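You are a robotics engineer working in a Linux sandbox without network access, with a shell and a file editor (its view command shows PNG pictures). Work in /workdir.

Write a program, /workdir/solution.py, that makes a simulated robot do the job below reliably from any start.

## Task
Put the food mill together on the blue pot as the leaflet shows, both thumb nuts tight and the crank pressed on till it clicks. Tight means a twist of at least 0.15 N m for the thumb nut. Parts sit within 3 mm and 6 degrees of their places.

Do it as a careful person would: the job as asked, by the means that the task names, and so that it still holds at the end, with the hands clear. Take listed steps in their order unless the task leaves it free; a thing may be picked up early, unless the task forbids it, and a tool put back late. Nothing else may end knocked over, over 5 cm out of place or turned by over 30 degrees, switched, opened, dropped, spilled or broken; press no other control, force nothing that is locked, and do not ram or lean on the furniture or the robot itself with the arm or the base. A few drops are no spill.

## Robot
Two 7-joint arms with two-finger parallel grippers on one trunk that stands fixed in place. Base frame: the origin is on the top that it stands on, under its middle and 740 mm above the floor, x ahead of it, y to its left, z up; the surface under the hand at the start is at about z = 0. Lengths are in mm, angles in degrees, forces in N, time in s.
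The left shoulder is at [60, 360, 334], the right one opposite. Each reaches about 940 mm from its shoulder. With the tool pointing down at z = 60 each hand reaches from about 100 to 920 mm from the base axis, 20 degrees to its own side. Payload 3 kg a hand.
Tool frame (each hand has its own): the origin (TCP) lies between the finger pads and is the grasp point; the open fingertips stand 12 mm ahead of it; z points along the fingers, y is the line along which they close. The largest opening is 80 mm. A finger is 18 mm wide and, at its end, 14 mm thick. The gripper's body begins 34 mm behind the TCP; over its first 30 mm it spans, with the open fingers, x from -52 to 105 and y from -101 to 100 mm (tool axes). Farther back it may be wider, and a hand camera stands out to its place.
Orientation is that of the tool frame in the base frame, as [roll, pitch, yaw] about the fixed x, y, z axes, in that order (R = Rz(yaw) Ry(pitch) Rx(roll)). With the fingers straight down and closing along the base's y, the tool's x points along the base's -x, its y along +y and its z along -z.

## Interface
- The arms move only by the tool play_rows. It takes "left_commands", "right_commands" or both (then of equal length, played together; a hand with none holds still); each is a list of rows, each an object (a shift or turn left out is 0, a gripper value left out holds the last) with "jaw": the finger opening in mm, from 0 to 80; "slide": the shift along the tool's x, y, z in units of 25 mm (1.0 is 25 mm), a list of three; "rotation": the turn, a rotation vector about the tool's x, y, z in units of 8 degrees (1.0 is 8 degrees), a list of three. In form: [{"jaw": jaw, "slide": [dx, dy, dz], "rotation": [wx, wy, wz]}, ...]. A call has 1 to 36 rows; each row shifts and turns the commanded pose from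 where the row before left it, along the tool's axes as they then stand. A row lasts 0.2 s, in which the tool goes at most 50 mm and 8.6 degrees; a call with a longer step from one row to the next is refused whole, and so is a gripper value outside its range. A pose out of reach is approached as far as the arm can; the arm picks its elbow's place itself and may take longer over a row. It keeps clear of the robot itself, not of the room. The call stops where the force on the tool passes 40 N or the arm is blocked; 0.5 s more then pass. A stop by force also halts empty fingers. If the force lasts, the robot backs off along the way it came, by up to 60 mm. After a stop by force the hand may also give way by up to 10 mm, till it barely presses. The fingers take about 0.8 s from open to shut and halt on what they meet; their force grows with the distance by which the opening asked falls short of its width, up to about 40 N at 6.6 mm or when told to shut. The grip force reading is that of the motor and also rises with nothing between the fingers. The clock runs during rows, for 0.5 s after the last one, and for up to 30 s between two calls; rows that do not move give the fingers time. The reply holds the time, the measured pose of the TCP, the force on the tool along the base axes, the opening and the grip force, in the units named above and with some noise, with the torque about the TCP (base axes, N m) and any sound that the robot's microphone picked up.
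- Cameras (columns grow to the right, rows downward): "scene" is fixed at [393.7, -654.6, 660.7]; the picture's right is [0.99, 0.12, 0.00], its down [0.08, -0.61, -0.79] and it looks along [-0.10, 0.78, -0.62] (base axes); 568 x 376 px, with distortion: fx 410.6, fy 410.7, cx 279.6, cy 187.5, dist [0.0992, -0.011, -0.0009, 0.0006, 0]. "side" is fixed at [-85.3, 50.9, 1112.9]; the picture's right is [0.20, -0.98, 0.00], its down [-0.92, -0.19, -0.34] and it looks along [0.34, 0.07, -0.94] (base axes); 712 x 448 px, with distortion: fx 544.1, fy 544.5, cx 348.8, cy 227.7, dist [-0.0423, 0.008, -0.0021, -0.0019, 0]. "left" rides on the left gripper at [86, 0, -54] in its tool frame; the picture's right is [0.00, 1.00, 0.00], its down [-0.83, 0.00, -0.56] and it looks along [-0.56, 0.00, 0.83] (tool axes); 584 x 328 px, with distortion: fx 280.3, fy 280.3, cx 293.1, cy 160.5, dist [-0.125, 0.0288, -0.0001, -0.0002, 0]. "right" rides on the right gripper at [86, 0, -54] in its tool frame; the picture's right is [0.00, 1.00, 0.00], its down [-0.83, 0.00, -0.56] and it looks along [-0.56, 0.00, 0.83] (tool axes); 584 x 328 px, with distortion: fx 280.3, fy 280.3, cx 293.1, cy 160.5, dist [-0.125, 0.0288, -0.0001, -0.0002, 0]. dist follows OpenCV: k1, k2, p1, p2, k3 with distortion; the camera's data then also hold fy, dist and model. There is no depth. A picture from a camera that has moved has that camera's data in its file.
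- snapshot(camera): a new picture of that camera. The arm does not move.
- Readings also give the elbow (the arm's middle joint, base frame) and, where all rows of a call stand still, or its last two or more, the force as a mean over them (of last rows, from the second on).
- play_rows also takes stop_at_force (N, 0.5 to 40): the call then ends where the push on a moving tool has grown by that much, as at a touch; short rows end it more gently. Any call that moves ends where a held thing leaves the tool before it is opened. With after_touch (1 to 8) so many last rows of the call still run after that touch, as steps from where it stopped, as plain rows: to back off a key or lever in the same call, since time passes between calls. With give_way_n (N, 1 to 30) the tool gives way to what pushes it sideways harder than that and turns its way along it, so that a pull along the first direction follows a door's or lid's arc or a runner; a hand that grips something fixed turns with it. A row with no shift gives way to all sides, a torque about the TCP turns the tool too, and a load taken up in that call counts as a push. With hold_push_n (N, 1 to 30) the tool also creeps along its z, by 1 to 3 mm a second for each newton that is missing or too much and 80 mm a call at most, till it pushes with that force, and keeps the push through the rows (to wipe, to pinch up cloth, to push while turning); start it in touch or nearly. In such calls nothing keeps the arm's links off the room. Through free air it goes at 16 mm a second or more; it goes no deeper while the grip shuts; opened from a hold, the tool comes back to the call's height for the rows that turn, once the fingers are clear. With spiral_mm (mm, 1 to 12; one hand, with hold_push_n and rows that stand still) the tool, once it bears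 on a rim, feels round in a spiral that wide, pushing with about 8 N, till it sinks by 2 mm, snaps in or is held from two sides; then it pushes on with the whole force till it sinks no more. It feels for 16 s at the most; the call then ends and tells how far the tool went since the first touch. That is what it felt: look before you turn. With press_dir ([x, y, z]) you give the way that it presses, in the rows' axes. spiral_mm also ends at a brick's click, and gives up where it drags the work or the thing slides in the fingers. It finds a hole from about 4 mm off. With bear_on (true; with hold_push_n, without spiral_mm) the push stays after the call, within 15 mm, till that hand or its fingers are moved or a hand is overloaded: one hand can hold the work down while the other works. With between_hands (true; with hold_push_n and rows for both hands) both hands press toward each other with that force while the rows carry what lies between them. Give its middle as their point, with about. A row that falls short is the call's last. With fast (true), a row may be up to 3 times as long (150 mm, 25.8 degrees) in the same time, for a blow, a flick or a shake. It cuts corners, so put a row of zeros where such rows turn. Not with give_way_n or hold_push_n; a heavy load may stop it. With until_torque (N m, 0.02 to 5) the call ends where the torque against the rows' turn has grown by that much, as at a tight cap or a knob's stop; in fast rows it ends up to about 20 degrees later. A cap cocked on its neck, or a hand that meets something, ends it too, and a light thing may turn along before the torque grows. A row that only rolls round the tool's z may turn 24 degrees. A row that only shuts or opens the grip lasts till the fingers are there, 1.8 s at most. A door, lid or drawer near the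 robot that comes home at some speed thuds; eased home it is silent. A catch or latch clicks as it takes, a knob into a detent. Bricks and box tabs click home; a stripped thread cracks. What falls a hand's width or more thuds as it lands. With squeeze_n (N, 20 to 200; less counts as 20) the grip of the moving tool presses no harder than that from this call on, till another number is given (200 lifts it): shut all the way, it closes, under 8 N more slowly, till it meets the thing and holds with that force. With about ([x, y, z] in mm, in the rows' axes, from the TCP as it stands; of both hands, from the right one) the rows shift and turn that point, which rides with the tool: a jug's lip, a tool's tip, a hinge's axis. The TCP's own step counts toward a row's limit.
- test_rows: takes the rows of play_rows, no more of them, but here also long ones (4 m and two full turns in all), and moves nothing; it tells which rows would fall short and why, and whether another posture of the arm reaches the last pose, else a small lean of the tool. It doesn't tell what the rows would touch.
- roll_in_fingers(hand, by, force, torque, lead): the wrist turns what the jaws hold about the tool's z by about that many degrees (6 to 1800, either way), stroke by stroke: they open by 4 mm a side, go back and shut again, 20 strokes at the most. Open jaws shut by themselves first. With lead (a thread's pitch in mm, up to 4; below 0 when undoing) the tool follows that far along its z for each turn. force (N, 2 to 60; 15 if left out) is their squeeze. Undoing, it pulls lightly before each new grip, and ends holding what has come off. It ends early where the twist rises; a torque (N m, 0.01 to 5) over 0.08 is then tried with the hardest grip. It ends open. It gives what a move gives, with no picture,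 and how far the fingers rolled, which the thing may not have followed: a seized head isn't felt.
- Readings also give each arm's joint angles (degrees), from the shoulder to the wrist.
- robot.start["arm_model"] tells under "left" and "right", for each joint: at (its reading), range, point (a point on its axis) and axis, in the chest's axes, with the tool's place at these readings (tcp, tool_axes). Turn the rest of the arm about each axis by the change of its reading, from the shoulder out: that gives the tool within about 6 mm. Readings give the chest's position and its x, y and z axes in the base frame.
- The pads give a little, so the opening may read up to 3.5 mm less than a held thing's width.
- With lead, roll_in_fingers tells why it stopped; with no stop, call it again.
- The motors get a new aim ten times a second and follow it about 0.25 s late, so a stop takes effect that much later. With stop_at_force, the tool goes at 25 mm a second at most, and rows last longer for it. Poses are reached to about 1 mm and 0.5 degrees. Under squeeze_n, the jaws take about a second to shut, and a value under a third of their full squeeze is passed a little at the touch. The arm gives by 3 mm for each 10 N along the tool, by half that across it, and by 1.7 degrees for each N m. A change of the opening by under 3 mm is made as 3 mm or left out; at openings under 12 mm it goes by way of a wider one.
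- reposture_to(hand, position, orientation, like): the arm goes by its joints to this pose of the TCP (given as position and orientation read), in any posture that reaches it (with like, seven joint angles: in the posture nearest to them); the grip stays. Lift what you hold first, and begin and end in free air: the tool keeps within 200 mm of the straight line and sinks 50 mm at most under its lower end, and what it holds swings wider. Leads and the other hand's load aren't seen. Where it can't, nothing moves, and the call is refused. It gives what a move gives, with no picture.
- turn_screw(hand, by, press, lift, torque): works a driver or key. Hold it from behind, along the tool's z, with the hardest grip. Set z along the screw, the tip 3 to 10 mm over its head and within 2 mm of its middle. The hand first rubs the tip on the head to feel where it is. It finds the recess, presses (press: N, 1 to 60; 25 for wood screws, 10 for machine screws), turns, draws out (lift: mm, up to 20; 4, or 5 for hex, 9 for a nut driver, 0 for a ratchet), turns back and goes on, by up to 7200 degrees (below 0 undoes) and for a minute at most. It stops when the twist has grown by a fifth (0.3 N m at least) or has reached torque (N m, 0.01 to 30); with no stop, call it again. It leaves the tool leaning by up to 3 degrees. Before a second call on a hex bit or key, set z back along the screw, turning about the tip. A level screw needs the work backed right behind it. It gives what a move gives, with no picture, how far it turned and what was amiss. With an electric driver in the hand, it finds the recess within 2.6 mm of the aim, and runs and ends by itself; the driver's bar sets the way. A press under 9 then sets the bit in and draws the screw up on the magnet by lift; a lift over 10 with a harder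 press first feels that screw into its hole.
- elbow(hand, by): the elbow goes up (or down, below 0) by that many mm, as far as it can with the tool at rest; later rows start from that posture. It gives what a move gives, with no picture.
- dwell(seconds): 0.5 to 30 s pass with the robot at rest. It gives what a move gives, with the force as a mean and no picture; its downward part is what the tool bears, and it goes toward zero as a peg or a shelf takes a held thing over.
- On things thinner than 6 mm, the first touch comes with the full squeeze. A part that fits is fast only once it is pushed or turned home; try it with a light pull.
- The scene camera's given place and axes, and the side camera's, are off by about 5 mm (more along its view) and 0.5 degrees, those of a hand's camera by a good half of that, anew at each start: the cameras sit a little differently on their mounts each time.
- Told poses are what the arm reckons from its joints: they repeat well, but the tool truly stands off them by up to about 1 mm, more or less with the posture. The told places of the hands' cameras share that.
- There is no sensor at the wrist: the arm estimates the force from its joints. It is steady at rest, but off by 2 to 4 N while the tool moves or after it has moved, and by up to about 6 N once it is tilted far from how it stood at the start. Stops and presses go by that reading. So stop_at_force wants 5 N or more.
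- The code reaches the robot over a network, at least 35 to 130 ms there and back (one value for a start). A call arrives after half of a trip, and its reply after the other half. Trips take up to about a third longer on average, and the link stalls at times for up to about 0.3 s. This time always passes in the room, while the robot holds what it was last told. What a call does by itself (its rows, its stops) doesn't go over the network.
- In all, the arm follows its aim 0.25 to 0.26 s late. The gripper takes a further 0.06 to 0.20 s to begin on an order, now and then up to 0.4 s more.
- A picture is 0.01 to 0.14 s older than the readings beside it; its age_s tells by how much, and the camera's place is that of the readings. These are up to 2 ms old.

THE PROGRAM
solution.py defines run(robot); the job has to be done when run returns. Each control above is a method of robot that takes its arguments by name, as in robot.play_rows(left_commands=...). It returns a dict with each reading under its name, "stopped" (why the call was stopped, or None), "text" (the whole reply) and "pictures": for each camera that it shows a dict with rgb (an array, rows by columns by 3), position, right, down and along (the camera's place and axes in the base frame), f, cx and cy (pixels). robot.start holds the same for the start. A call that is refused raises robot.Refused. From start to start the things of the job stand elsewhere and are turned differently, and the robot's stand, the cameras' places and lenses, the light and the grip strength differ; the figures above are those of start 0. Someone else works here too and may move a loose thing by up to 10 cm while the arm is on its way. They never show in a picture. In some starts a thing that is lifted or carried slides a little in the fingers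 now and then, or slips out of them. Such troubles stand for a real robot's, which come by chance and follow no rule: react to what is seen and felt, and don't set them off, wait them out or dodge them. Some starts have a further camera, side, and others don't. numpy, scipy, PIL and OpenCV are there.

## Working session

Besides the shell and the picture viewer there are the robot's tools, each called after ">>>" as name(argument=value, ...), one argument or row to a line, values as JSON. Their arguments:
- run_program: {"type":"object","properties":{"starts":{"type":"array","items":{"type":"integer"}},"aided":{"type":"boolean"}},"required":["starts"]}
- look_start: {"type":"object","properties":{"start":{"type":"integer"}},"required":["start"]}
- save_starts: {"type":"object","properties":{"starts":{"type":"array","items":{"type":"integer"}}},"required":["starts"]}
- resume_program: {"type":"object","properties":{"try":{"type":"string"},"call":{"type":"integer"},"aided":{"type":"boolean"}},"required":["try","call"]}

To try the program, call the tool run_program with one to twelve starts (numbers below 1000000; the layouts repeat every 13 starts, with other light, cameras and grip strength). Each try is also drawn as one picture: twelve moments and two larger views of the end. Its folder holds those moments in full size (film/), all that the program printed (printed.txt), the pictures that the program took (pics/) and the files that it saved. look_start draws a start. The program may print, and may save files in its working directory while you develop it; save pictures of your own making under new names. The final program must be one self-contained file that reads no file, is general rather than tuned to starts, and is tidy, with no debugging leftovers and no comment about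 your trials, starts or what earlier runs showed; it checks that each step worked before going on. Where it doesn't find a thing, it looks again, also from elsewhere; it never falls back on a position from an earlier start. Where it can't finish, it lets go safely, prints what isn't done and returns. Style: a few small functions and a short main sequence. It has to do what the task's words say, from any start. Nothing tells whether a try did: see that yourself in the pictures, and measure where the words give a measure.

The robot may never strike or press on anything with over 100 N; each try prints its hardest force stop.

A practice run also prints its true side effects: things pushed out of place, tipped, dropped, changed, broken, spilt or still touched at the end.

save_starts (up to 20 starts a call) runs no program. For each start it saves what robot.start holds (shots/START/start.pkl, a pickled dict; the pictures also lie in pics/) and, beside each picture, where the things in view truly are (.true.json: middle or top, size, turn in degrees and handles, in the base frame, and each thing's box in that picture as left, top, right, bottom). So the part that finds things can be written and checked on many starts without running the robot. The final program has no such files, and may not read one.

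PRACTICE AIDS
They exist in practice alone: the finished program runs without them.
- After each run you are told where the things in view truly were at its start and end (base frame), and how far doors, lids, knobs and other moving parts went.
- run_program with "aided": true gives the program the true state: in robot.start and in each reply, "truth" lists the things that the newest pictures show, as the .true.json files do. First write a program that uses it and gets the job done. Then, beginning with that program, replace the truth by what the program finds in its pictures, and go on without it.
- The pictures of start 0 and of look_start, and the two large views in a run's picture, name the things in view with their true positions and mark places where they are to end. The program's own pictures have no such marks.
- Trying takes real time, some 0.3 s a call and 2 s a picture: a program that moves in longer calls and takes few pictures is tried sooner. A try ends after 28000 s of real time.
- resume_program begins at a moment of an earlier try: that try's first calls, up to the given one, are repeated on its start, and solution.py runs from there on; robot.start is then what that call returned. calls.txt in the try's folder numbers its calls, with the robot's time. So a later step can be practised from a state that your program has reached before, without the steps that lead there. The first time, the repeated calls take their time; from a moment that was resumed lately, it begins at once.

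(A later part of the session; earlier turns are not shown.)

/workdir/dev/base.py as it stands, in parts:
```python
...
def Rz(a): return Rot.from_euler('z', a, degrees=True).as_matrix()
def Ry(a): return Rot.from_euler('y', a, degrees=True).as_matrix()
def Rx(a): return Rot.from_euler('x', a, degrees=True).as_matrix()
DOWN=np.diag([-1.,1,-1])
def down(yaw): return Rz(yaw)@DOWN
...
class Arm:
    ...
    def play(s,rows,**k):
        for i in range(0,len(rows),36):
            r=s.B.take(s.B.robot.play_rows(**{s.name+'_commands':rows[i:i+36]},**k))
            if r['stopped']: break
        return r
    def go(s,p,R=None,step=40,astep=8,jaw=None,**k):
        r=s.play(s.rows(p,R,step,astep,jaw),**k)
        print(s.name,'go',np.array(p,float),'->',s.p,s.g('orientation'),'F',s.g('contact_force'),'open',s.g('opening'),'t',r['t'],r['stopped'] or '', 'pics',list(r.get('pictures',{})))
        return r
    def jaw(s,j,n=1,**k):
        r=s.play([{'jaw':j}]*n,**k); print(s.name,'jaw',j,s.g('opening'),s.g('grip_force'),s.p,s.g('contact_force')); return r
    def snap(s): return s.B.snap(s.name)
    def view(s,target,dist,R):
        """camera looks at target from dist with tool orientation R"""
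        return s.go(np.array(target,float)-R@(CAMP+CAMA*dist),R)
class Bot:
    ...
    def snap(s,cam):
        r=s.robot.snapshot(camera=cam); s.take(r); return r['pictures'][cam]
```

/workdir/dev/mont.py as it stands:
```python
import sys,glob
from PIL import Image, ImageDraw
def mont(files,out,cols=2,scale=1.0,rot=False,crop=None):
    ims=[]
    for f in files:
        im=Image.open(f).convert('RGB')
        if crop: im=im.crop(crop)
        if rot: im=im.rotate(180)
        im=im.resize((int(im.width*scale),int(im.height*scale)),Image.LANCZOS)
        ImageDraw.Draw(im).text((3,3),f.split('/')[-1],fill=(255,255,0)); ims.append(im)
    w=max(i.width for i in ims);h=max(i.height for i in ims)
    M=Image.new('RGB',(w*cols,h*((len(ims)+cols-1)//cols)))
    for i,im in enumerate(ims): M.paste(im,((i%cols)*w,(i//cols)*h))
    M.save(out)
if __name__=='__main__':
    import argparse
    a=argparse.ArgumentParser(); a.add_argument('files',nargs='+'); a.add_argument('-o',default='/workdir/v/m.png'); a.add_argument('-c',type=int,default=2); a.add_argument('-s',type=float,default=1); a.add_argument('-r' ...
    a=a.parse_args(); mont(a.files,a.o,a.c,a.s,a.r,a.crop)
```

```bash
cd /workdir; cat > dev/e3.py <<'E'
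def run(robot):
    B=Bot(robot); L,R=B.L,B.R
    T={}
    for t in robot.start['truth']: T.setdefault(t['name'],[]).append(t)
    log=[]
    def shot(A,tag,target,dist,Rv,safe=None):
        A.view(target,dist,Rv); A.play([{'slide':[0,0,0]}]); pic=A.snap(); log.append((tag,A.name,A.p,A.R,pic))
    def c(n,i=0): return np.array(T[n][i]['centre'])
    def test(A,p,Rv):
        d=np.array(p,float)-A.p; w=Rot.from_matrix(A.R.T@Rv).as_rotvec(degrees=True)
        r=robot.test_rows(**{A.name+'_commands':[{'slide':(A.R.T@d/25).tolist()},{'rotation':(w/8).tolist()}]})
        print('TEST',p,{k:v for k,v in r.items() if k not in('truth','pictures')})
    test(R,[244,-284,140],DOWN); test(R,[117,-212,10],DOWN); test(R,[900,-360,10],DOWN); test(R,[500,-200,100],down(150)); test(R,[400,-200,100],down(50)); test(R,[463,291,345],DOWN)
    L.go([400,400,350])
    p=c('mill paddle')
    R.go([p[0],p[1],250])
    for yaw in (0,60,120,179):
        shot(R,'paddle_top',[p[0],p[1],100],115,down(yaw))
    R.go([p[0],p[1],250],down(90))
    R.go([p[0],p[1]-100,200],down(90))
    shot(R,'paddle_side',[p[0],p[1],20],150,Rz(90)@Ry(-40)@DOWN)
    shot(R,'paddle_side',[p[0],p[1],85],135,Rz(90)@Ry(-40)@DOWN)
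    R.go([p[0]+100,p[1]-100,200],down(130))
    shot(R,'paddle_side',[p[0],p[1],20],150,Rz(130)@Ry(-40)@DOWN)
    shot(R,'paddle_side',[p[0],p[1],85],135,Rz(130)@Ry(-40)@DOWN)
    R.go([p[0]+100,p[1]-100,250],down(45))
    p=c('mill bowl')
    L.go([p[0],p[1]+150,250],down(-90))
    shot(L,'bowl_side',[p[0],p[1],45],270,Rz(-90)@Ry(-42)@DOWN)
    shot(L,'bowl_side',[p[0],p[1]+100,75],125,Rz(-90)@Ry(-35)@DOWN)
    L.go([p[0],p[1]+150,250],down(-90))
    shot(L,'bowl_top',[p[0],p[1],45],200,down(-90))
    shot(L,'bowl_top',[p[0],p[1],10],170,down(-45))
    shot(L,'bowl_top',[p[0],p[1],45],200,down(0))
    shot(L,'bowl_top',[p[0],p[1],45],200,down(90))
    L.go([400,200,400],down(0))
    L.go([400,30,400],Rx(-90)@down(0))
    R.go([400,-200,430],down(90))
    shot(R,'fingers',[400,30,400],130,Rz(90)@Ry(-56)@DOWN)
    L.jaw(20); log.append(('fingers','right',R.p,R.R,R.snap())); log.append(('own','left',L.p,L.R,L.snap()))
    pickle.dump(log,open('e3.pkl','wb'))
E
cat dev/base.py dev/e3.py > solution.py; cat > dev/dump.py <<'E'
import pickle,sys,glob,os
from PIL import Image
f=sorted(glob.glob(f'/workdir/runs/*/{sys.argv[1]}.pkl'))[-1]
for g in glob.glob(f'/workdir/v/{sys.argv[1]}_*'): os.remove(g)
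for i,(tag,n,p,R,pic) in enumerate(pickle.load(open(f,'rb'))):
    Image.fromarray(pic['rgb']).save(f'/workdir/v/{sys.argv[1]}_{i:02d}_{tag}.png')
E
```

```text
(no output)
```

>>> run_program(
  starts=[11],
  aided=true,
)

```text
start 11: the program ran to its end; ended at 66 s after 65 calls; force stops 0; side effects: none; picture: runs/005_start11/film.png
truly, at the start (base frame, mm): enamel pot middle [281.0, 173.0, 45.0], turned -76.0 degrees; mill bowl middle [378.0, 428.0, 48.0], turned -88.0 degrees; sieve disc middle [209.0, -50.0, 10.0], turned -118.0 degrees; mill paddle middle [422.0, -262.0, 52.0], turned 38.0 degrees; spacer sleeve middle [474.0, 132.0, 8.0], turned 167.0 degrees; cross bar middle [425.0, -65.0, 18.0], turned -114.0 degrees; thumb nut middle [520.0, 270.0, 8.0], turned 142.0 degrees; thumb nut middle [117.0, -212.0, 8.0], turned 2.0 degrees; mill crank middle [253.0, -252.0, 10.0], turned 175.0 degrees; leaflet middle [692.0, 180.0, 133.0], turned -81.0 degrees; bar rest middle [425.0, -65.0, 7.0], turned -114.0 degrees
truly, at the end (base frame, mm): enamel pot middle [281.0, 173.0, 45.0], turned -76.0 degrees; mill bowl middle [378.0, 428.0, 48.0], turned -88.0 degrees; sieve disc middle [209.0, -50.0, 10.0], turned -118.0 degrees; mill paddle middle [422.0, -262.0, 52.0], turned 38.0 degrees; spacer sleeve middle [474.0, 132.0, 8.0], turned 167.0 degrees; cross bar middle [425.0, -65.0, 18.0], turned -114.0 degrees; thumb nut middle [520.0, 270.0, 8.0], turned 142.0 degrees; thumb nut middle [117.0, -212.0, 8.0], turned 2.0 degrees; mill crank middle [253.0, -252.0, 10.0], turned 175.0 degrees; bar rest middle [425.0, -65.0, 7.0], turned -114.0 degrees
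[-179.8, 0.1, -1.0] F [-0.1, 1.7, 0.9] open 80.0 t 13.9  pics []
right go [ 422. -262.  250.] -> [ 421.  -261.5  250. ] [-179.9, 0.1, -90.2] F [-1.0, 1.0, -0.7] open 80.0 t 17.7  pics []
right go [ 422. -362.  200.] -> [ 422.3 -361.9  200.9] [-179.9, -0.3, -89.9] F [-0.8, 1.5, -0.8] open 80.0 t 19.0  pics []
right go [ 422.  -305.8   74.6] -> [ 422.  -305.7   73.8] [179.7, 40.1, -89.9] F [-0.9, 2.5, -0.5] open 80.0 t 20.9  pics []
right go [ 422.  -291.3  135.6] -> [ 422.1 -291.4  135.9] [-179.8, 40.0, -89.9] F [-0.3, 1.9, 0.0] open 80.0 t 22.8  pics []
right go [ 522. -362.  200.] -> [ 522.8 -362.7  200.1] [179.9, 0.1, -50.0] F [-0.7, 1.4, 0.4] open 80.0 t 25.6  pics []
right go [ 450.1 -295.5   74.6] -> [ 449.7 -294.8   75.1] [-179.7, 40.0, -49.9] F [-1.3, 2.9, 0.7] open 80.0 t 27.3  pics []
right go [ 440.9 -284.5  135.6] -> [ 440.2 -284.5  135.5] [-179.8, 39.7, -49.7] F [-1.4, 3.1, 0.8] open 80.0 t 29.2  pics []
right go [ 522. -362.  250.] -> [ 523.  -362.   250.5] [-179.9, -0.3, -135.2] F [-0.6, 1.6, 0.1] open 80.0 t 33.0  pics []
left go [378. 578. 250.] -> [378.3 578.3 250. ] [-179.9, 0.1, 89.8] F [2.3, -0.8, 0.6] open 80.0 t 36.0  pics []
left go [378.  590.2 126.6] -> [378.7 589.9 127.1] [-179.9, 41.9, 90.3] F [1.1, -1.7, 1.4] open 80.0 t 37.8  pics []
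left go [378.  543.5 124.4] -> [377.9 543.3 124.3] [179.9, 35.2, 89.7] F [2.6, 0.1, 0.7] open 80.0 t 39.6  pics []
left go [378. 578. 250.] -> [377.9 577.9 250.1] [179.9, -0.1, 90.3] F [0.8, 0.2, 0.0] open 80.0 t 42.3  pics []
left go [378.  454.6 156.3] -> [377.5 453.5 155.8] [179.9, -0.2, 89.8] F [0.6, 1.1, 0.7] open 80.0 t 43.6  pics []
left go [371.2 434.8  96.5] -> [371.5 435.4  96.8] [-179.9, -0.2, 135.2] F [0.0, -0.2, 0.7] open 80.0 t 46.3  pics []
left go [351.4 428.  156.3] -> [352. 428. 156.] [-179.9, 0.1, -179.7] F [0.9, 0.5, 0.2] open 80.0 t 48.9  pics []
left go [378.  401.4 156.3] -> [378.2 401.5 156.2] [179.9, -0.2, -89.9] F [-0.5, 0.8, -0.2] open 80.0 t 52.7  pics []
left go [400. 200. 400.] -> [399.4 199.8 399.7] [179.7, 0.0, -179.8] F [0.0, -0.3, 0.8] open 80.0 t 56.5  pics []
left go [400.  30. 400.] -> [399.6  29.8 400.8] [-89.8, 0.0, 179.8] F [1.0, -2.0, 1.2] open 80.0 t 59.6  pics []
right go [ 400. -200.  430.] -> [ 399.  -199.2  430.6] [-179.9, 0.1, -90.0] F [0.1, 1.2, 0.3] open 80.0 t 61.7  pics []
right go [400.   -7.1 440.5] -> [399.8  -7.9 440.5] [-180.0, 56.0, -90.1] F [-0.8, 2.9, -0.4] open 80.0 t 63.7  pics []
left jaw 20 20.2 0.0 [399.5  29.9 400.5] [1.6, -1.8, 1.6]
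```

```bash
cd /workdir; grep TEST runs/005*/printed.txt | cut -c1-900; python3 dev/dump.py e3; python3 dev/mont.py v/e3_0[024-7]* -c 3 -s 1.8 --crop 132 0 452 328
```

```text
TEST [244, -284, 140] {'stopped': None, 'text': 'right hand would fall short: row 1, 2 (row 1: joint 2, 4 at its end (1 is at the shoulder); short by 63.0 mm and 0.0 degrees; another posture of the arm reaches the last pose)', 'right hand would fall short': 'row 1, 2 (row 1: joint 2, 4 at its end (1 is at the shoulder); short by 63.0 mm and 0.0 degrees; another posture of the arm reaches the last pose)'}
TEST [117, -212, 10] {'stopped': None, 'text': 'right hand would fall short: row 1, 2 (row 1: joint 4 at its end (1 is at the shoulder); short by 173.0 mm and 0.0 degrees; no clear posture reaches the last pose from here)', 'right hand would fall short': 'row 1, 2 (row 1: joint 4 at its end (1 is at the shoulder); short by 173.0 mm and 0.0 degrees; no clear posture reaches the last pose from here)'}
TEST [900, -360, 10] {'stopped': None, 'text': 'right hand would fall short: row 1, 2 (row 1: the arm is stretched; short by 58.0 mm and 0.0 degrees; no clear posture reaches the last pose from here)', 'right hand would fall short': 'row 1, 2 (row 1: the arm is stretched; short by 58.0 mm and 0.0 degrees; no clear posture reaches the last pose from here)'}
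TEST [500, -200, 100] {'stopped': None, 'text': 'every row is in reach', 'every row is in reach': ''}
TEST [400, -200, 100] {'stopped': None, 'text': 'every row is in reach', 'every row is in reach': ''}
TEST [463, 291, 345] {'stopped': None, 'text': 'right hand would fall short: row 1, 2 (row 1: the arm would meet the other arm; short by 131.0 mm and 0.0 degrees; no clear posture reaches the last pose from here)', 'right hand would fall short': 'row 1, 2 (row 1: the arm would meet the other arm; short by 131.0 mm and 0.0 degrees; no clear posture reaches the last pose from here)'}
```

View /workdir/v/m.png

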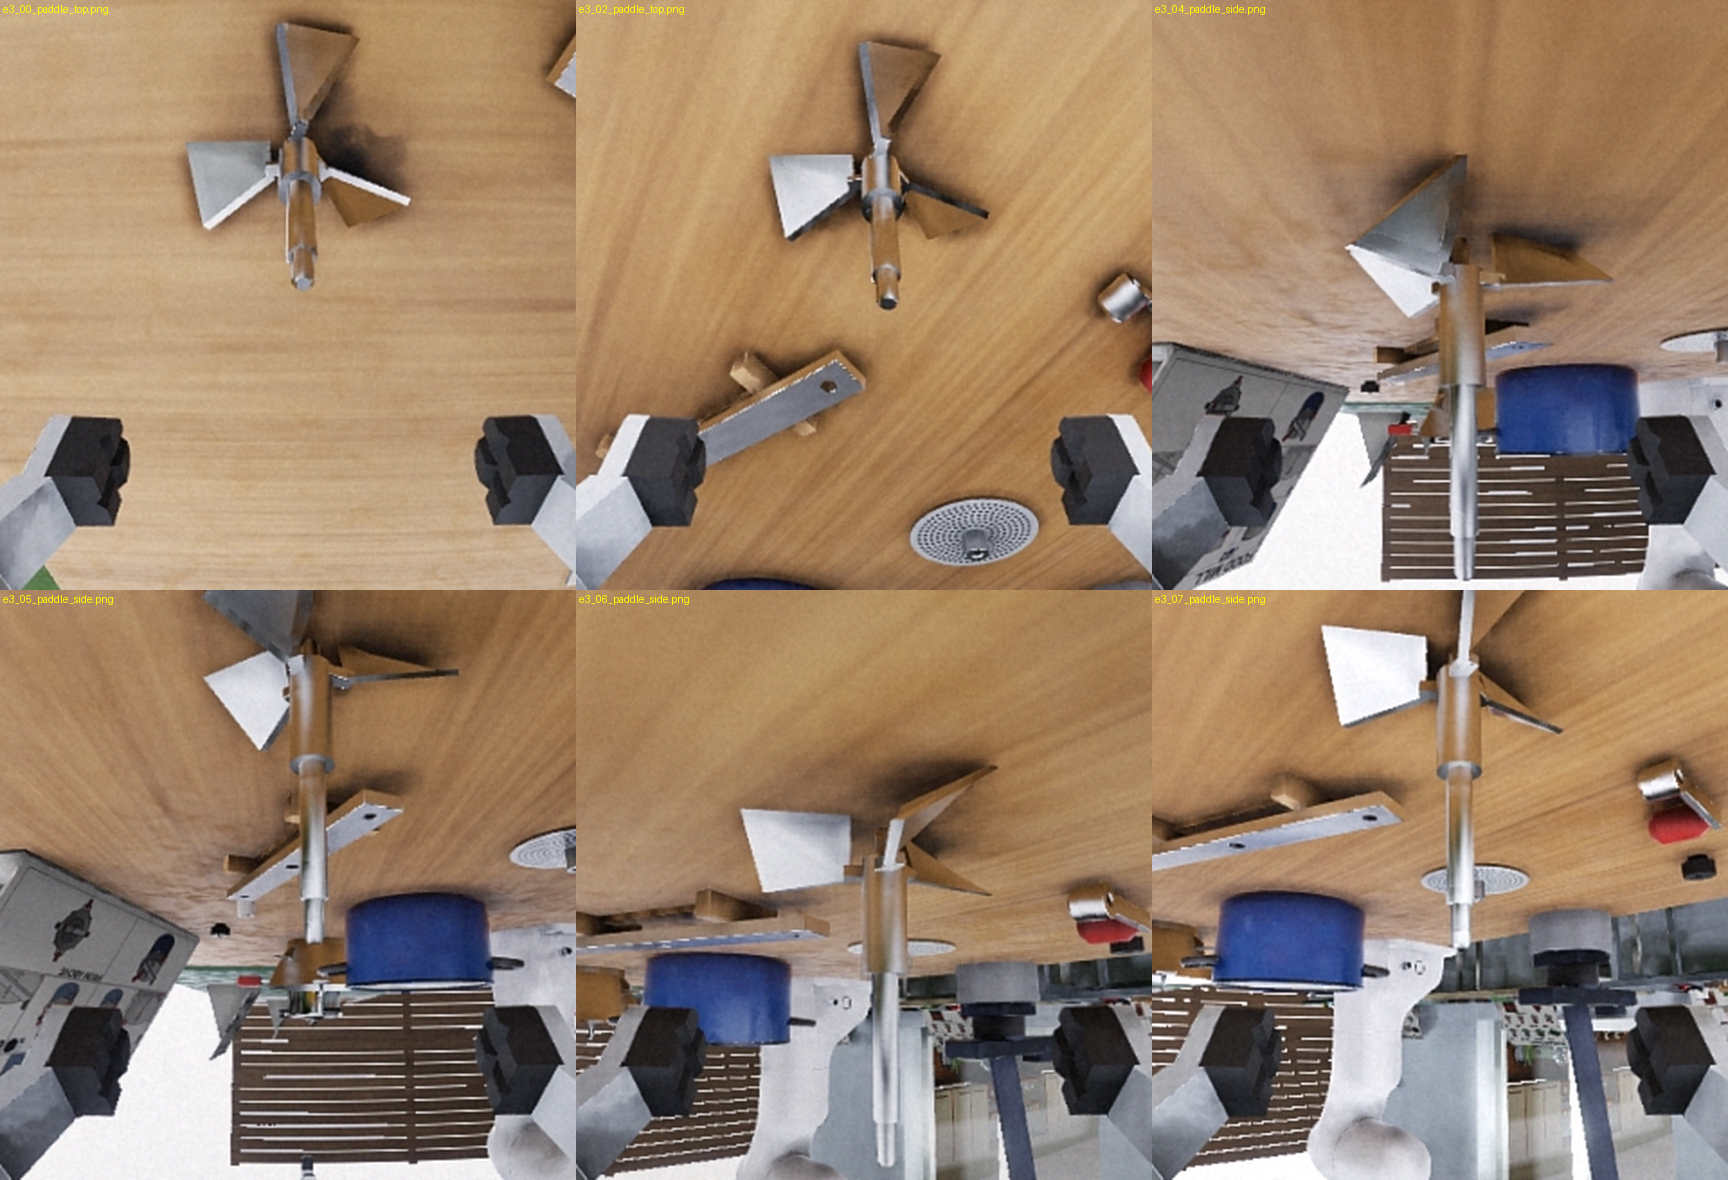

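```bash
cd /workdir; python3 dev/mont.py v/e3_0[89]* v/e3_1[0145]* -c 2 -s 1.55
```

```text
(no output)
```

View /workdir/v/m.png

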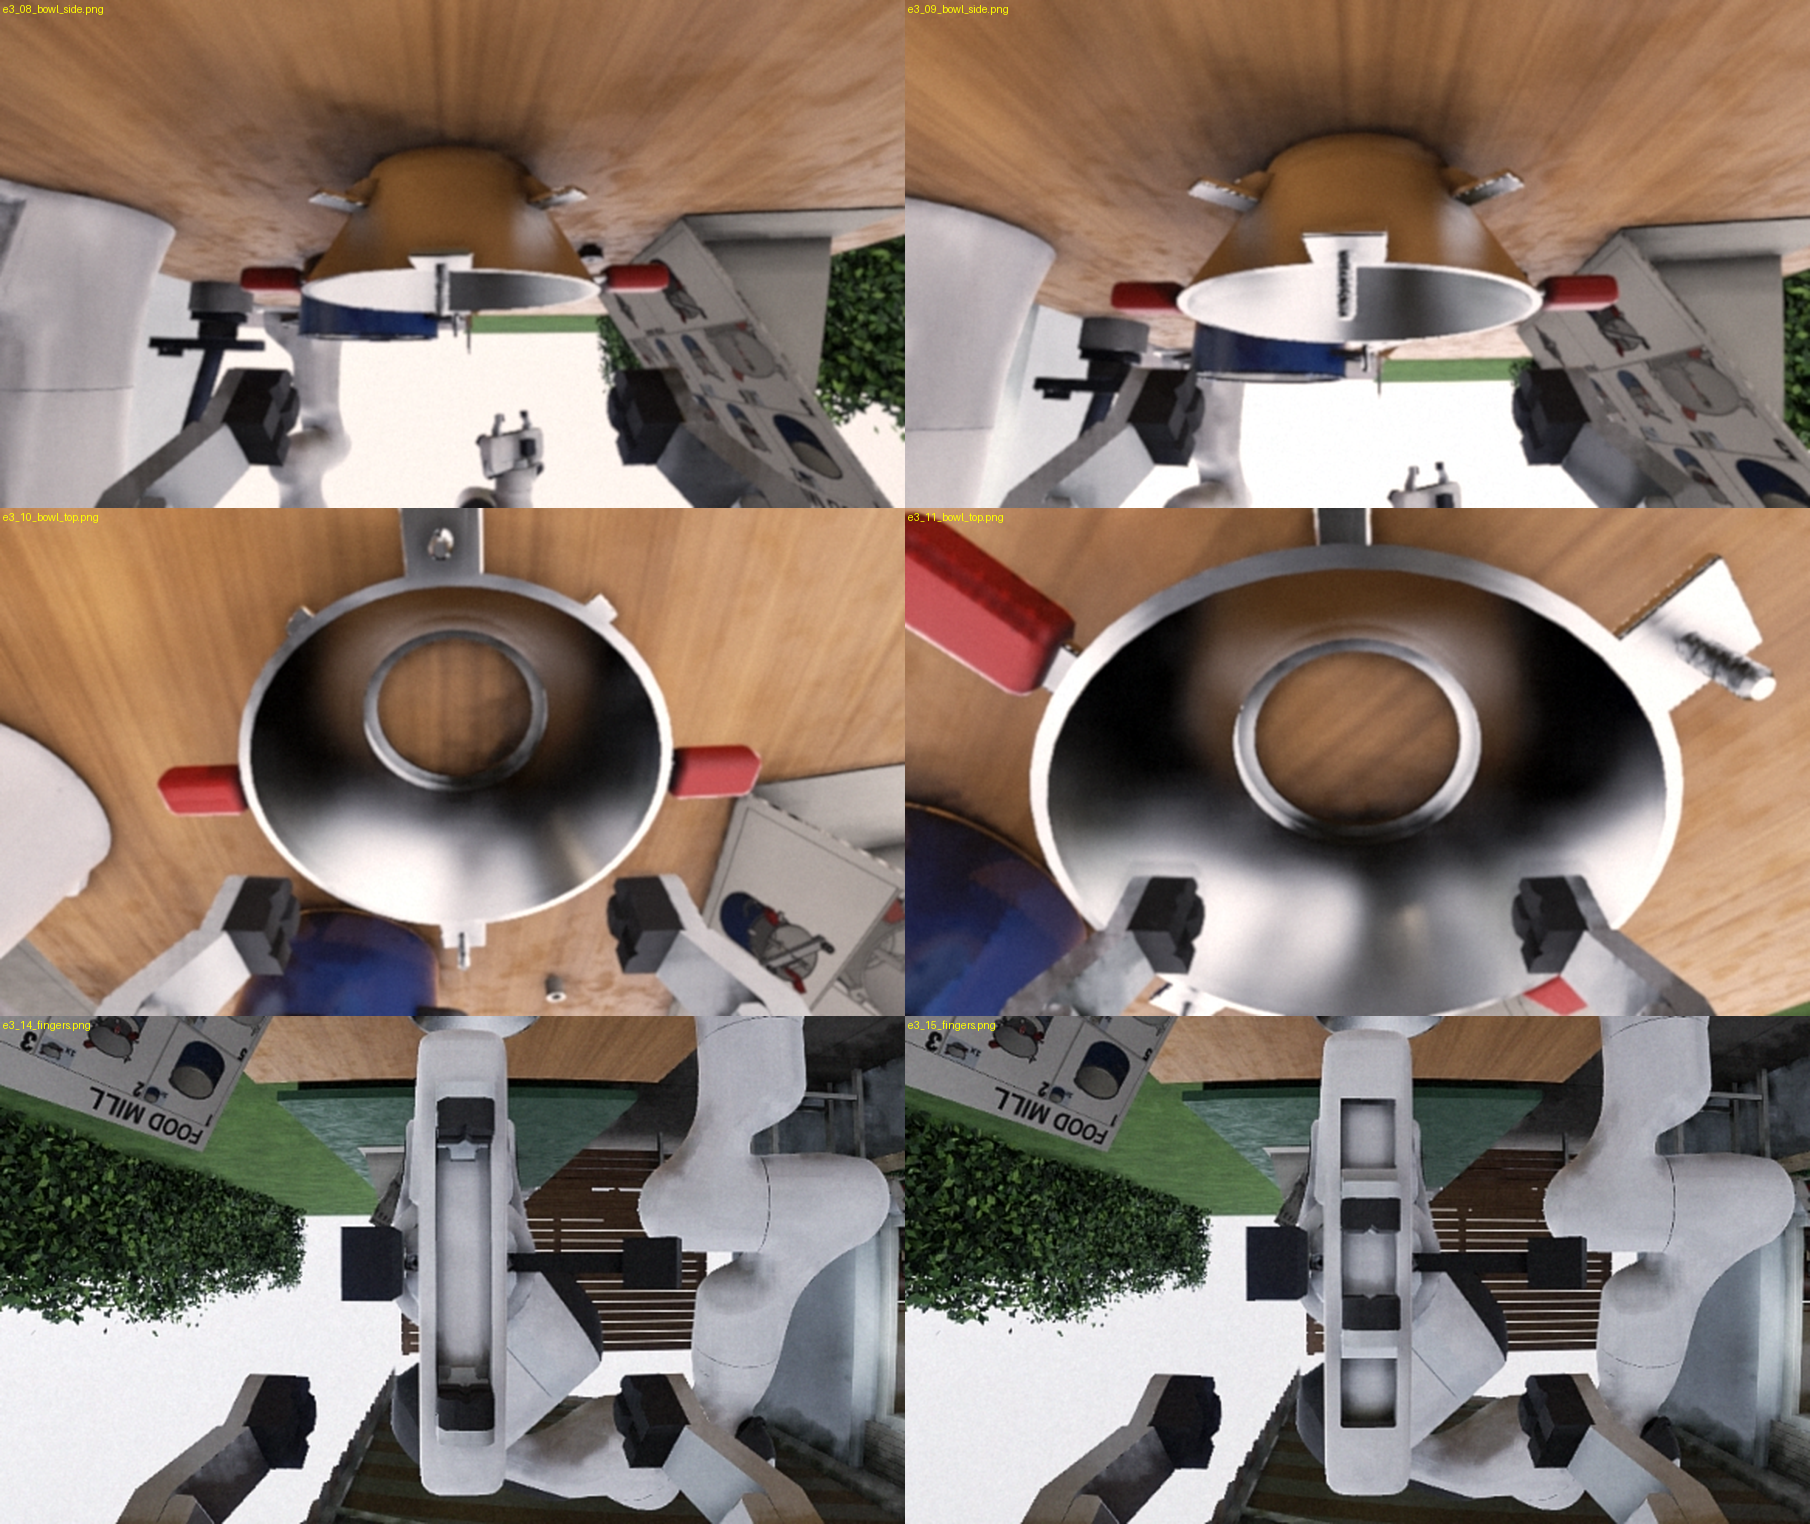

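```bash
cd /workdir; cat > dev/meas.py <<'E'
import numpy as np, cv2, pickle, glob
from scipy.spatial.transform import Rotation as Rot
from scipy.optimize import least_squares
from scipy.ndimage import map_coordinates
np.set_printoptions(precision=2, suppress=True, linewidth=160)
def load(n): return pickle.load(open(sorted(glob.glob(f'/workdir/runs/*/{n}.pkl'))[-1],'rb'))
def cam(pic,fix):
    R=np.c_[pic['right'],pic['down'],pic['along']]
    return pic['position']+R@fix[:3], R@Rot.from_rotvec(fix[3:],degrees=True).as_matrix()
def proj(pic,fix,P):
    e,R=cam(pic,fix); c=(P-e)@R; x=c[:,0]/c[:,2]; y=c[:,1]/c[:,2]; r=x*x+y*y; k1,k2,p1,p2,k3=pic['dist']; s=1+k1*r+k2*r*r
    return np.c_[pic['f']*(x*s+2*p1*x*y+p2*(r+2*x*x))+pic['cx'], pic['fy']*(y*s+p1*(r+2*y*y)+2*p2*x*y)+pic['cy']]
def ray(pic,fix,uv):
    K=np.array([[pic['f'],0,pic['cx']],[0,pic['fy'],pic['cy']],[0,0,1]])
    x=cv2.undistortPoints(np.array(uv,float).reshape(-1,1,2),K,pic['dist']).reshape(-1,2); e,R=cam(pic,fix)
    return e,np.c_[x,np.ones(len(x))]@R.T
def tri(obs):
    A=np.zeros((3,3));b=np.zeros(3)
    for pic,fix,uv in obs:
        e,d=ray(pic,fix,[uv]); d=d[0]/np.linalg.norm(d[0]); M=np.eye(3)-np.outer(d,d); A+=M; b+=M@e
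    return np.linalg.solve(A,b)
def ring(r,z,c=(0,0),n=60,a0=0,a1=360):
    a=np.radians(np.linspace(a0,a1,n,endpoint=False)); return np.c_[c[0]+r*np.cos(a),c[1]+r*np.sin(a),np.full(n,z)],np.c_[-np.sin(a),np.cos(a),0*a]
def seg(a,b,n=10):
    a=np.array(a,float);b=np.array(b,float); t=np.linspace(.1,.9,n)[:,None]; return a+(b-a)*t,np.tile((b-a)/np.linalg.norm(b-a),(n,1))
def sil(r,z0,z1,eye,c=(0,0),n=10):
    d=np.array(eye[:2])-c; L=np.linalg.norm(d); a=np.arctan2(d[1],d[0]); h=np.arccos(min(r/L,1)); o=[]
    for s in(1,-1):
        x,y=c[0]+r*np.cos(a+s*h),c[1]+r*np.sin(a+s*h); o.append(seg((x,y,z0),(x,y,z1),n))
    return o
def far(r,z,eye,c=(0,0),n=24,half=80):
    a=np.degrees(np.arctan2(eye[1]-c[1],eye[0]-c[0]))+180; return ring(r,z,c,n,a-half,a+half)
def near(r,z,eye,c=(0,0),n=24,half=75):
    a=np.degrees(np.arctan2(eye[1]-c[1],eye[0]-c[0])); return ring(r,z,c,n,a-half,a+half)
def edges(img,uv,n,rng):
    s=np.arange(-rng-1,rng+1.01,.25); pts=uv[:,None]+s[None,:,None]*n[:,None]
    prof=np.stack([map_coordinates(img[...,c],[pts[...,1],pts[...,0]],order=1,mode='nearest') for c in range(3)],-1)
    g=np.linalg.norm(prof[:,4:]-prof[:,:-4],axis=-1); s=s[2:-2]
    pk=(g[:,1:-1]>=g[:,2:])&(g[:,1:-1]>g[:,:-2]); w=g[:,1:-1]*pk*np.exp(-.5*(s[1:-1]/rng)**2*2); i=w.argmax(1)+1; k=np.arange(len(uv))
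    den=g[k,i-1]-2*g[k,i]+g[k,i+1]; off=s[i]+.125*(g[k,i-1]-g[k,i+1])/np.minimum(den,-1e-6)
    return off,w.max(1)
def fit(model,p0,pics,free,prior={},ranges=(6,4,3,2,1.5,1.5),out=None,scale=2,thr=5):
    """model(p,eye,i)->(curves in object frame); p has x,y,yaw,(optional tz,rx,ry), c0..c5"""
    p=dict(p0)
    for k in 'c0 c1 c2 c3 c4 c5 tz rx ry yaw'.split(): p.setdefault(k,0.)
    imgs=[cv2.GaussianBlur(q['rgb'].astype(np.float32),(0,0),.6) for q in pics]
    def uvs(p,i):
        fix=np.array([p[f'c{k}'] for k in range(6)]); R=Rot.from_euler('xyz',[p['rx'],p['ry'],p['yaw']],degrees=True).as_matrix(); t=np.array([p['x'],p['y'],p['tz']])
        cs=model(p,(cam(pics[i],fix)[0]-t)@R,i); P=np.vstack([c[0] for c in cs])@R.T+t; T=np.vstack([c[1] for c in cs])@R.T
        uv=proj(pics[i],fix,P); d=proj(pics[i],fix,P+.1*T)-uv; d/=np.linalg.norm(d,axis=1,keepdims=True)+1e-9
        return uv,np.c_[-d[:,1],d[:,0]]
    for rng in ranges:
        obs=[]
        for i in range(len(pics)):
            uv,n=uvs(p,i); off,g=edges(imgs[i],uv,n,rng); ok=(g>thr)&(uv>3).all(1)&(uv[:,0]<580)&(uv[:,1]<324)
            obs.append((uv+off[:,None]*n,n,ok*np.minimum(g/15,1)))
        def res(x):
            q=dict(p); q.update(zip(free,x))
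            return np.concatenate([((uvs(q,i)[0]-o[0])*o[1]).sum(1)*o[2] for i,o in enumerate(obs)]+[[(q[k]-m)/s*.5 for k,(m,s) in prior.items()]])
        r=least_squares(res,[p[k] for k in free],loss='cauchy',f_scale=.5); p.update(zip(free,r.x))
    sd=np.sqrt(np.diag(np.linalg.pinv(r.jac.T@r.jac)))*.5
    print(' '.join(f'{k}={p[k]:.2f}({s:.2f})' for k,s in zip(free,sd)),'| med',np.median(np.abs(r.fun[r.fun!=0])).round(2))
    if out:
        for i,q in enumerate(pics):
            im=cv2.resize(q['rgb'][...,::-1],None,fx=scale,fy=scale,interpolation=cv2.INTER_CUBIC)
            for u,w in zip(uvs(p,i)[0],obs[i][2]):
                if np.abs(u).max()<2000: cv2.circle(im,tuple(np.int32((u+.5)*scale-.5+.5)),1,(0,255,0) if w>0 else (255,0,255),-1)
            cv2.imwrite(f'/workdir/v/{out}_{i}.png',im)
    return p
CAL=['c0','c1','c2','c3','c4','c5']; CP={k:(0,3 if k in CAL[:3] else .3) for k in CAL}
E
cat > /tmp/b.py <<'E'
import sys; sys.path.insert(0,'/workdir/dev')
from meas import *
L=load('e3'); pics=[l[4] for l in L[8:14]]
def m1(p,eye,i): return [ring(p['ro'],p['zr'],n=120),ring(p['ri'],p['zr'],n=120)]
z0=np.zeros(6)
# rough: stud tip & rim from two views
s=1.55
print(tri([(pics[1],z0,((1347-905)/s,315/s)),(pics[3],z0,((1764-905)/s,(688-508)/s))]))
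print('ear corner',tri([(pics[1],z0,((1387-905)/s,233/s)),(pics[3],z0,((1720-905)/s,(558-508)/s))]))
p=fit(m1,dict(x=378,y=428,yaw=-88,ro=85,ri=81,zr=72),pics,['x','y','ro','ri','zr']+CAL,CP,ranges=(8,6,4,3,2,1.5))
def m2(p,eye,i):
    o=m1(p,eye,i)
    for s in(1,-1):
        e,w,z=p['ear'],p['ew'],p['ze']
        o+=[seg((s*87,w,z),(s*e,w,z)),seg((s*87,-w,z),(s*e,-w,z)),seg((s*e,-w,z),(s*e,w,z))]
        o+=sil(p['sr'],z+8,p['sz']-3,eye,(s*p['sx'],0))+[far(p['st'],p['sz'],eye,(s*p['sx'],0),8)]
    if i>=2: o+=[ring(p['l1'],p['lz']),ring(p['l2'],p['lz'])]
    return o
p.update(ear=111,ew=12,ze=p['zr'],sr=3,sz=95,sx=98,st=2.2,l1=43,l2=49,lz=4)
p=fit(m2,p,pics,['x','y','yaw','ro','ri','zr','ear','ew','ze','sr','sz','sx','l1','l2','lz']+CAL,CP,ranges=(5,4,3,2,1.5),out='fb')
pickle.dump(p,open('/tmp/pb.pkl','wb'))
E
python3 /tmp/b.py; python3 dev/mont.py v/fb_[1345].png -s 0.75
```

```text
[374.3  523.14  93.47]
ear corner [377.11 537.63  69.14]
x=377.99(0.03) y=427.18(0.03) ro=84.50(0.11) ri=84.50(0.11) zr=72.44(0.16) c0=1.14(0.17) c1=-1.06(0.11) c2=-2.16(0.27) c3=0.23(0.03) c4=-0.14(0.05) c5=0.90(0.05) | med 0.31
x=377.96(0.02) y=427.25(0.02) yaw=-87.92(0.03) ro=84.13(0.08) ri=84.13(0.08) zr=73.16(0.18) ear=110.73(0.13) ew=12.04(0.03) ze=72.76(0.18) sr=2.60(0.03) sz=93.70(0.19) sx=97.40(0.11) l1=42.68(0.05) l2=49.41(0.08) lz=0.78(0.22) c0=-0.08(0.10) c1=-1.03(0.10) c2=-1.93(0.22) c3=0.09(0.02) c4=0.20(0.03) c5=0.39(0.03) | med 0.31
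```

View /workdir/v/m.png

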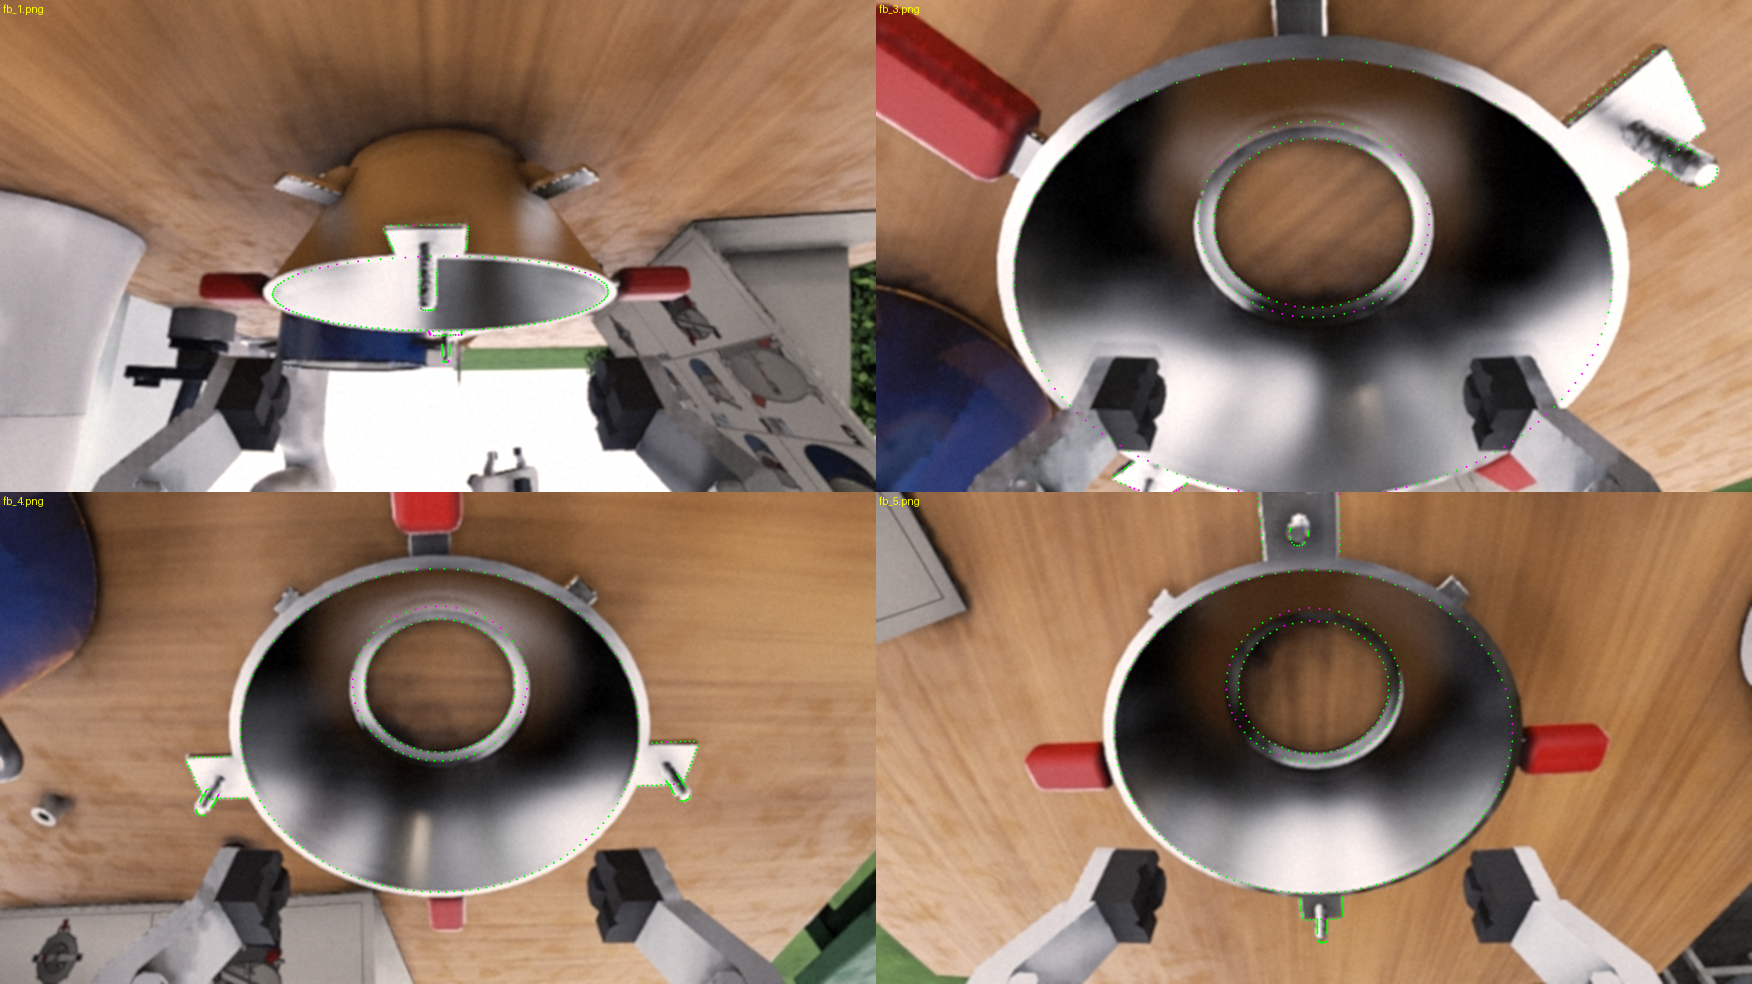

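```bash
cd /workdir; cat > /tmp/b.py <<'E'
import sys; sys.path.insert(0,'/workdir/dev')
from meas import *
L=load('e3'); pics=[l[4] for l in L[8:14]]
p=pickle.load(open('/tmp/pb.pkl','rb'))
fix=np.array([p[k] for k in CAL]); s=1.55
R=Rot.from_euler('z',p['yaw'],degrees=True).as_matrix(); t=np.array([p['x'],p['y'],0])
def onplane(pic,uv,ax,val):
    e,d=ray(pic,fix,[uv]); e=(e-t)@R; d=d[0]@R; return e+d*(val-e[ax])/d[ax]
for nm,uv in (('h top out',(1616,277)),('h bot out',(1616,302)),('h in',(1545,282)),('h in2',(1548,308))): print(nm,onplane(pics[1],((uv[0]-905)/s,uv[1]/s),0,0))
def diag(pic,uv):
    e,d=ray(pic,fix,[uv]); Rd=R@Rot.from_euler('z',45,degrees=True).as_matrix(); e=(e-t)@Rd; d=d[0]@Rd
    return [e+d*(0-e[ax])/d[ax] for ax in (0,1)]
for nm,uv in (('tab end',(1516,179)),('tab in',(1460,199)),('wedge bot',(1447,168)),('wedge out',(1470,180))): print(nm,diag(pics[1],((uv[0]-905)/s,uv[1]/s)))
def m2(p,eye,i):
    o=[ring(p['ro'],p['zr'],n=120),ring(p['ri'],p['zr'],n=120)]
    for s in(1,-1):
        e,w,z=p['ear'],p['ew'],p['zr']
        o+=[seg((s*89,w,z),(s*e,w,z)),seg((s*89,-w,z),(s*e,-w,z)),seg((s*e,-w,z),(s*e,w,z))]
        o+=sil(p['sr'],z+8,p['sz']-3,eye,(s*p['sx'],0))+[far(p['st'],p['sz'],eye,(s*p['sx'],0),8)]
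        # handle silhouettes
        w,za,zb=p['hw'],p['hz0'],p['hz1']; ya,yb=s*p['hy0'],s*p['hy1']
        for sx in(1,-1):
            z=za if eye[0]*sx>w else zb
            o+=[seg((sx*w,ya,z),(sx*w,yb,z))]
        z=za if eye[1]*s>abs(yb) else zb
        o+=[seg((-w,yb,z),(w,yb,z))]
    if i>=2: o+=[ring(p['l1'],p['lz']),far(p['l2'],p['lz'],eye,half=110,n=50)]
    if i<2: o+=[near(p['rb'],0,eye,half=50)]
    for a in (45,135,225,315):
        Q=Rot.from_euler('z',a,degrees=True).as_matrix()
        if (eye@Q)[0]>30:
            e,w,z=p['tr'],p['tw'],p['tz1']
            for c in [seg((e-10,w,z),(e,w,z),5),seg((e-10,-w,z),(e,-w,z),5),seg((e,-w,z),(e,w,z),5)]: o.append((c[0]@Q.T,c[1]@Q.T))
    return o
p.update(ro=89,ri=84.5,zr=73,lz=3,l2=49.4,hw=9.5,hz0=62,hz1=73,hy0=94,hy1=134,rb=52,tr=96,tw=7,tz1=39)
p=fit(m2,p,pics,['x','y','yaw','ro','ri','zr','ear','ew','sr','sz','sx','l1','l2','lz','hw','hz0','hz1','hy1','rb','tr','tw','tz1']+CAL,CP,ranges=(3,3,3,2,1.5),out='fb')
pickle.dump(p,open('/tmp/pb2.pkl','wb'))
# paddle with the right camera
pics=[l[4] for l in L[0:8]]
def m3(p,eye,i):
    o=sil(p['r1'],26,p['z1']-2,eye)+sil(p['r2'],p['z1']+8,p['z2']-1,eye,n=20)+sil(p['r3'],p['z2']+2,p['z3']-2,eye)
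    if eye[2]>p['z1']: o+=[near(p['r1'],p['z1'],eye,n=12)]
    else: o+=[near(p['r1'],p['z1'],eye,n=12)]
    o+=[near(p['r2'],p['z2'],eye,n=10)]
    o+=[far(p['r4'],p['z3'],eye,n=10,half=60) if eye[2]>p['z3'] else near(p['r4'],p['z3'],eye,n=10,half=60)]
    return o
q=fit(m3,dict(x=422,y=-262,yaw=38,r1=7,r2=4,r3=3,r4=2.3,z1=52,z2=93,z3=104.5),pics,['x','y','r1','r2','r3','r4','z1','z2','z3']+CAL,CP,ranges=(6,5,4,3,2,1.5),out='fp',scale=3)
pickle.dump(q,open('/tmp/pp.pkl','wb'))
E
python3 /tmp/b.py; python3 dev/mont.py v/fp_[0467].png -c 4 -s 0.75 --crop 580 0 1180 984
```

```text
h top out [  0.   137.69  55.64]
h bot out [  0.   134.87  69.28]
h in [ 0.   97.85 57.25]
h in2 [ 0.   97.38 71.2 ]
tab end [array([ 0.  , 93.19, 32.5 ]), array([206.33,   0.  , -86.3 ])]
tab in [array([ 0.  , 65.93, 31.33]), array([103.89,   0.  , -29.31])]
wedge bot [array([ 0.  , 60.72, 13.21]), array([ 90.69,   0.  , -50.76])]
wedge out [array([ 0.  , 72.07, 24.29]), array([121.47,   0.  , -52.35])]
x=378.00(0.02) y=427.26(0.02) yaw=-87.89(0.03) ro=88.65(0.08) ri=84.26(0.07) zr=74.81(0.11) ear=110.56(0.11) ew=11.70(0.03) sr=2.61(0.03) sz=94.81(0.14) sx=97.94(0.10) l1=42.73(0.05) l2=49.70(0.09) lz=2.30(0.16) hw=8.95(0.11) hz0=62.20(0.36) hz1=71.59(0.15) hy1=132.17(0.20) rb=52.83(0.17) tr=96.18(0.18) tw=8.25(0.13) tz1=39.02(0.20) c0=-0.49(0.09) c1=-0.58(0.09) c2=-3.37(0.17) c3=-0.03(0.02) c4=0.33(0.02) c5=0.18(0.02) | med 0.29
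x=422.98(0.08) y=-261.25(0.04) r1=6.84(0.08) r2=2.74(0.05) r3=4.25(0.07) r4=3.98(0.31) z1=53.86(0.35) z2=93.65(0.37) z3=106.70(0.34) c0=3.28(0.32) c1=2.24(0.73) c2=1.11(0.44) c3=-0.07(0.24) c4=-1.78(0.13) c5=-0.14(0.06) | med 0.43
```

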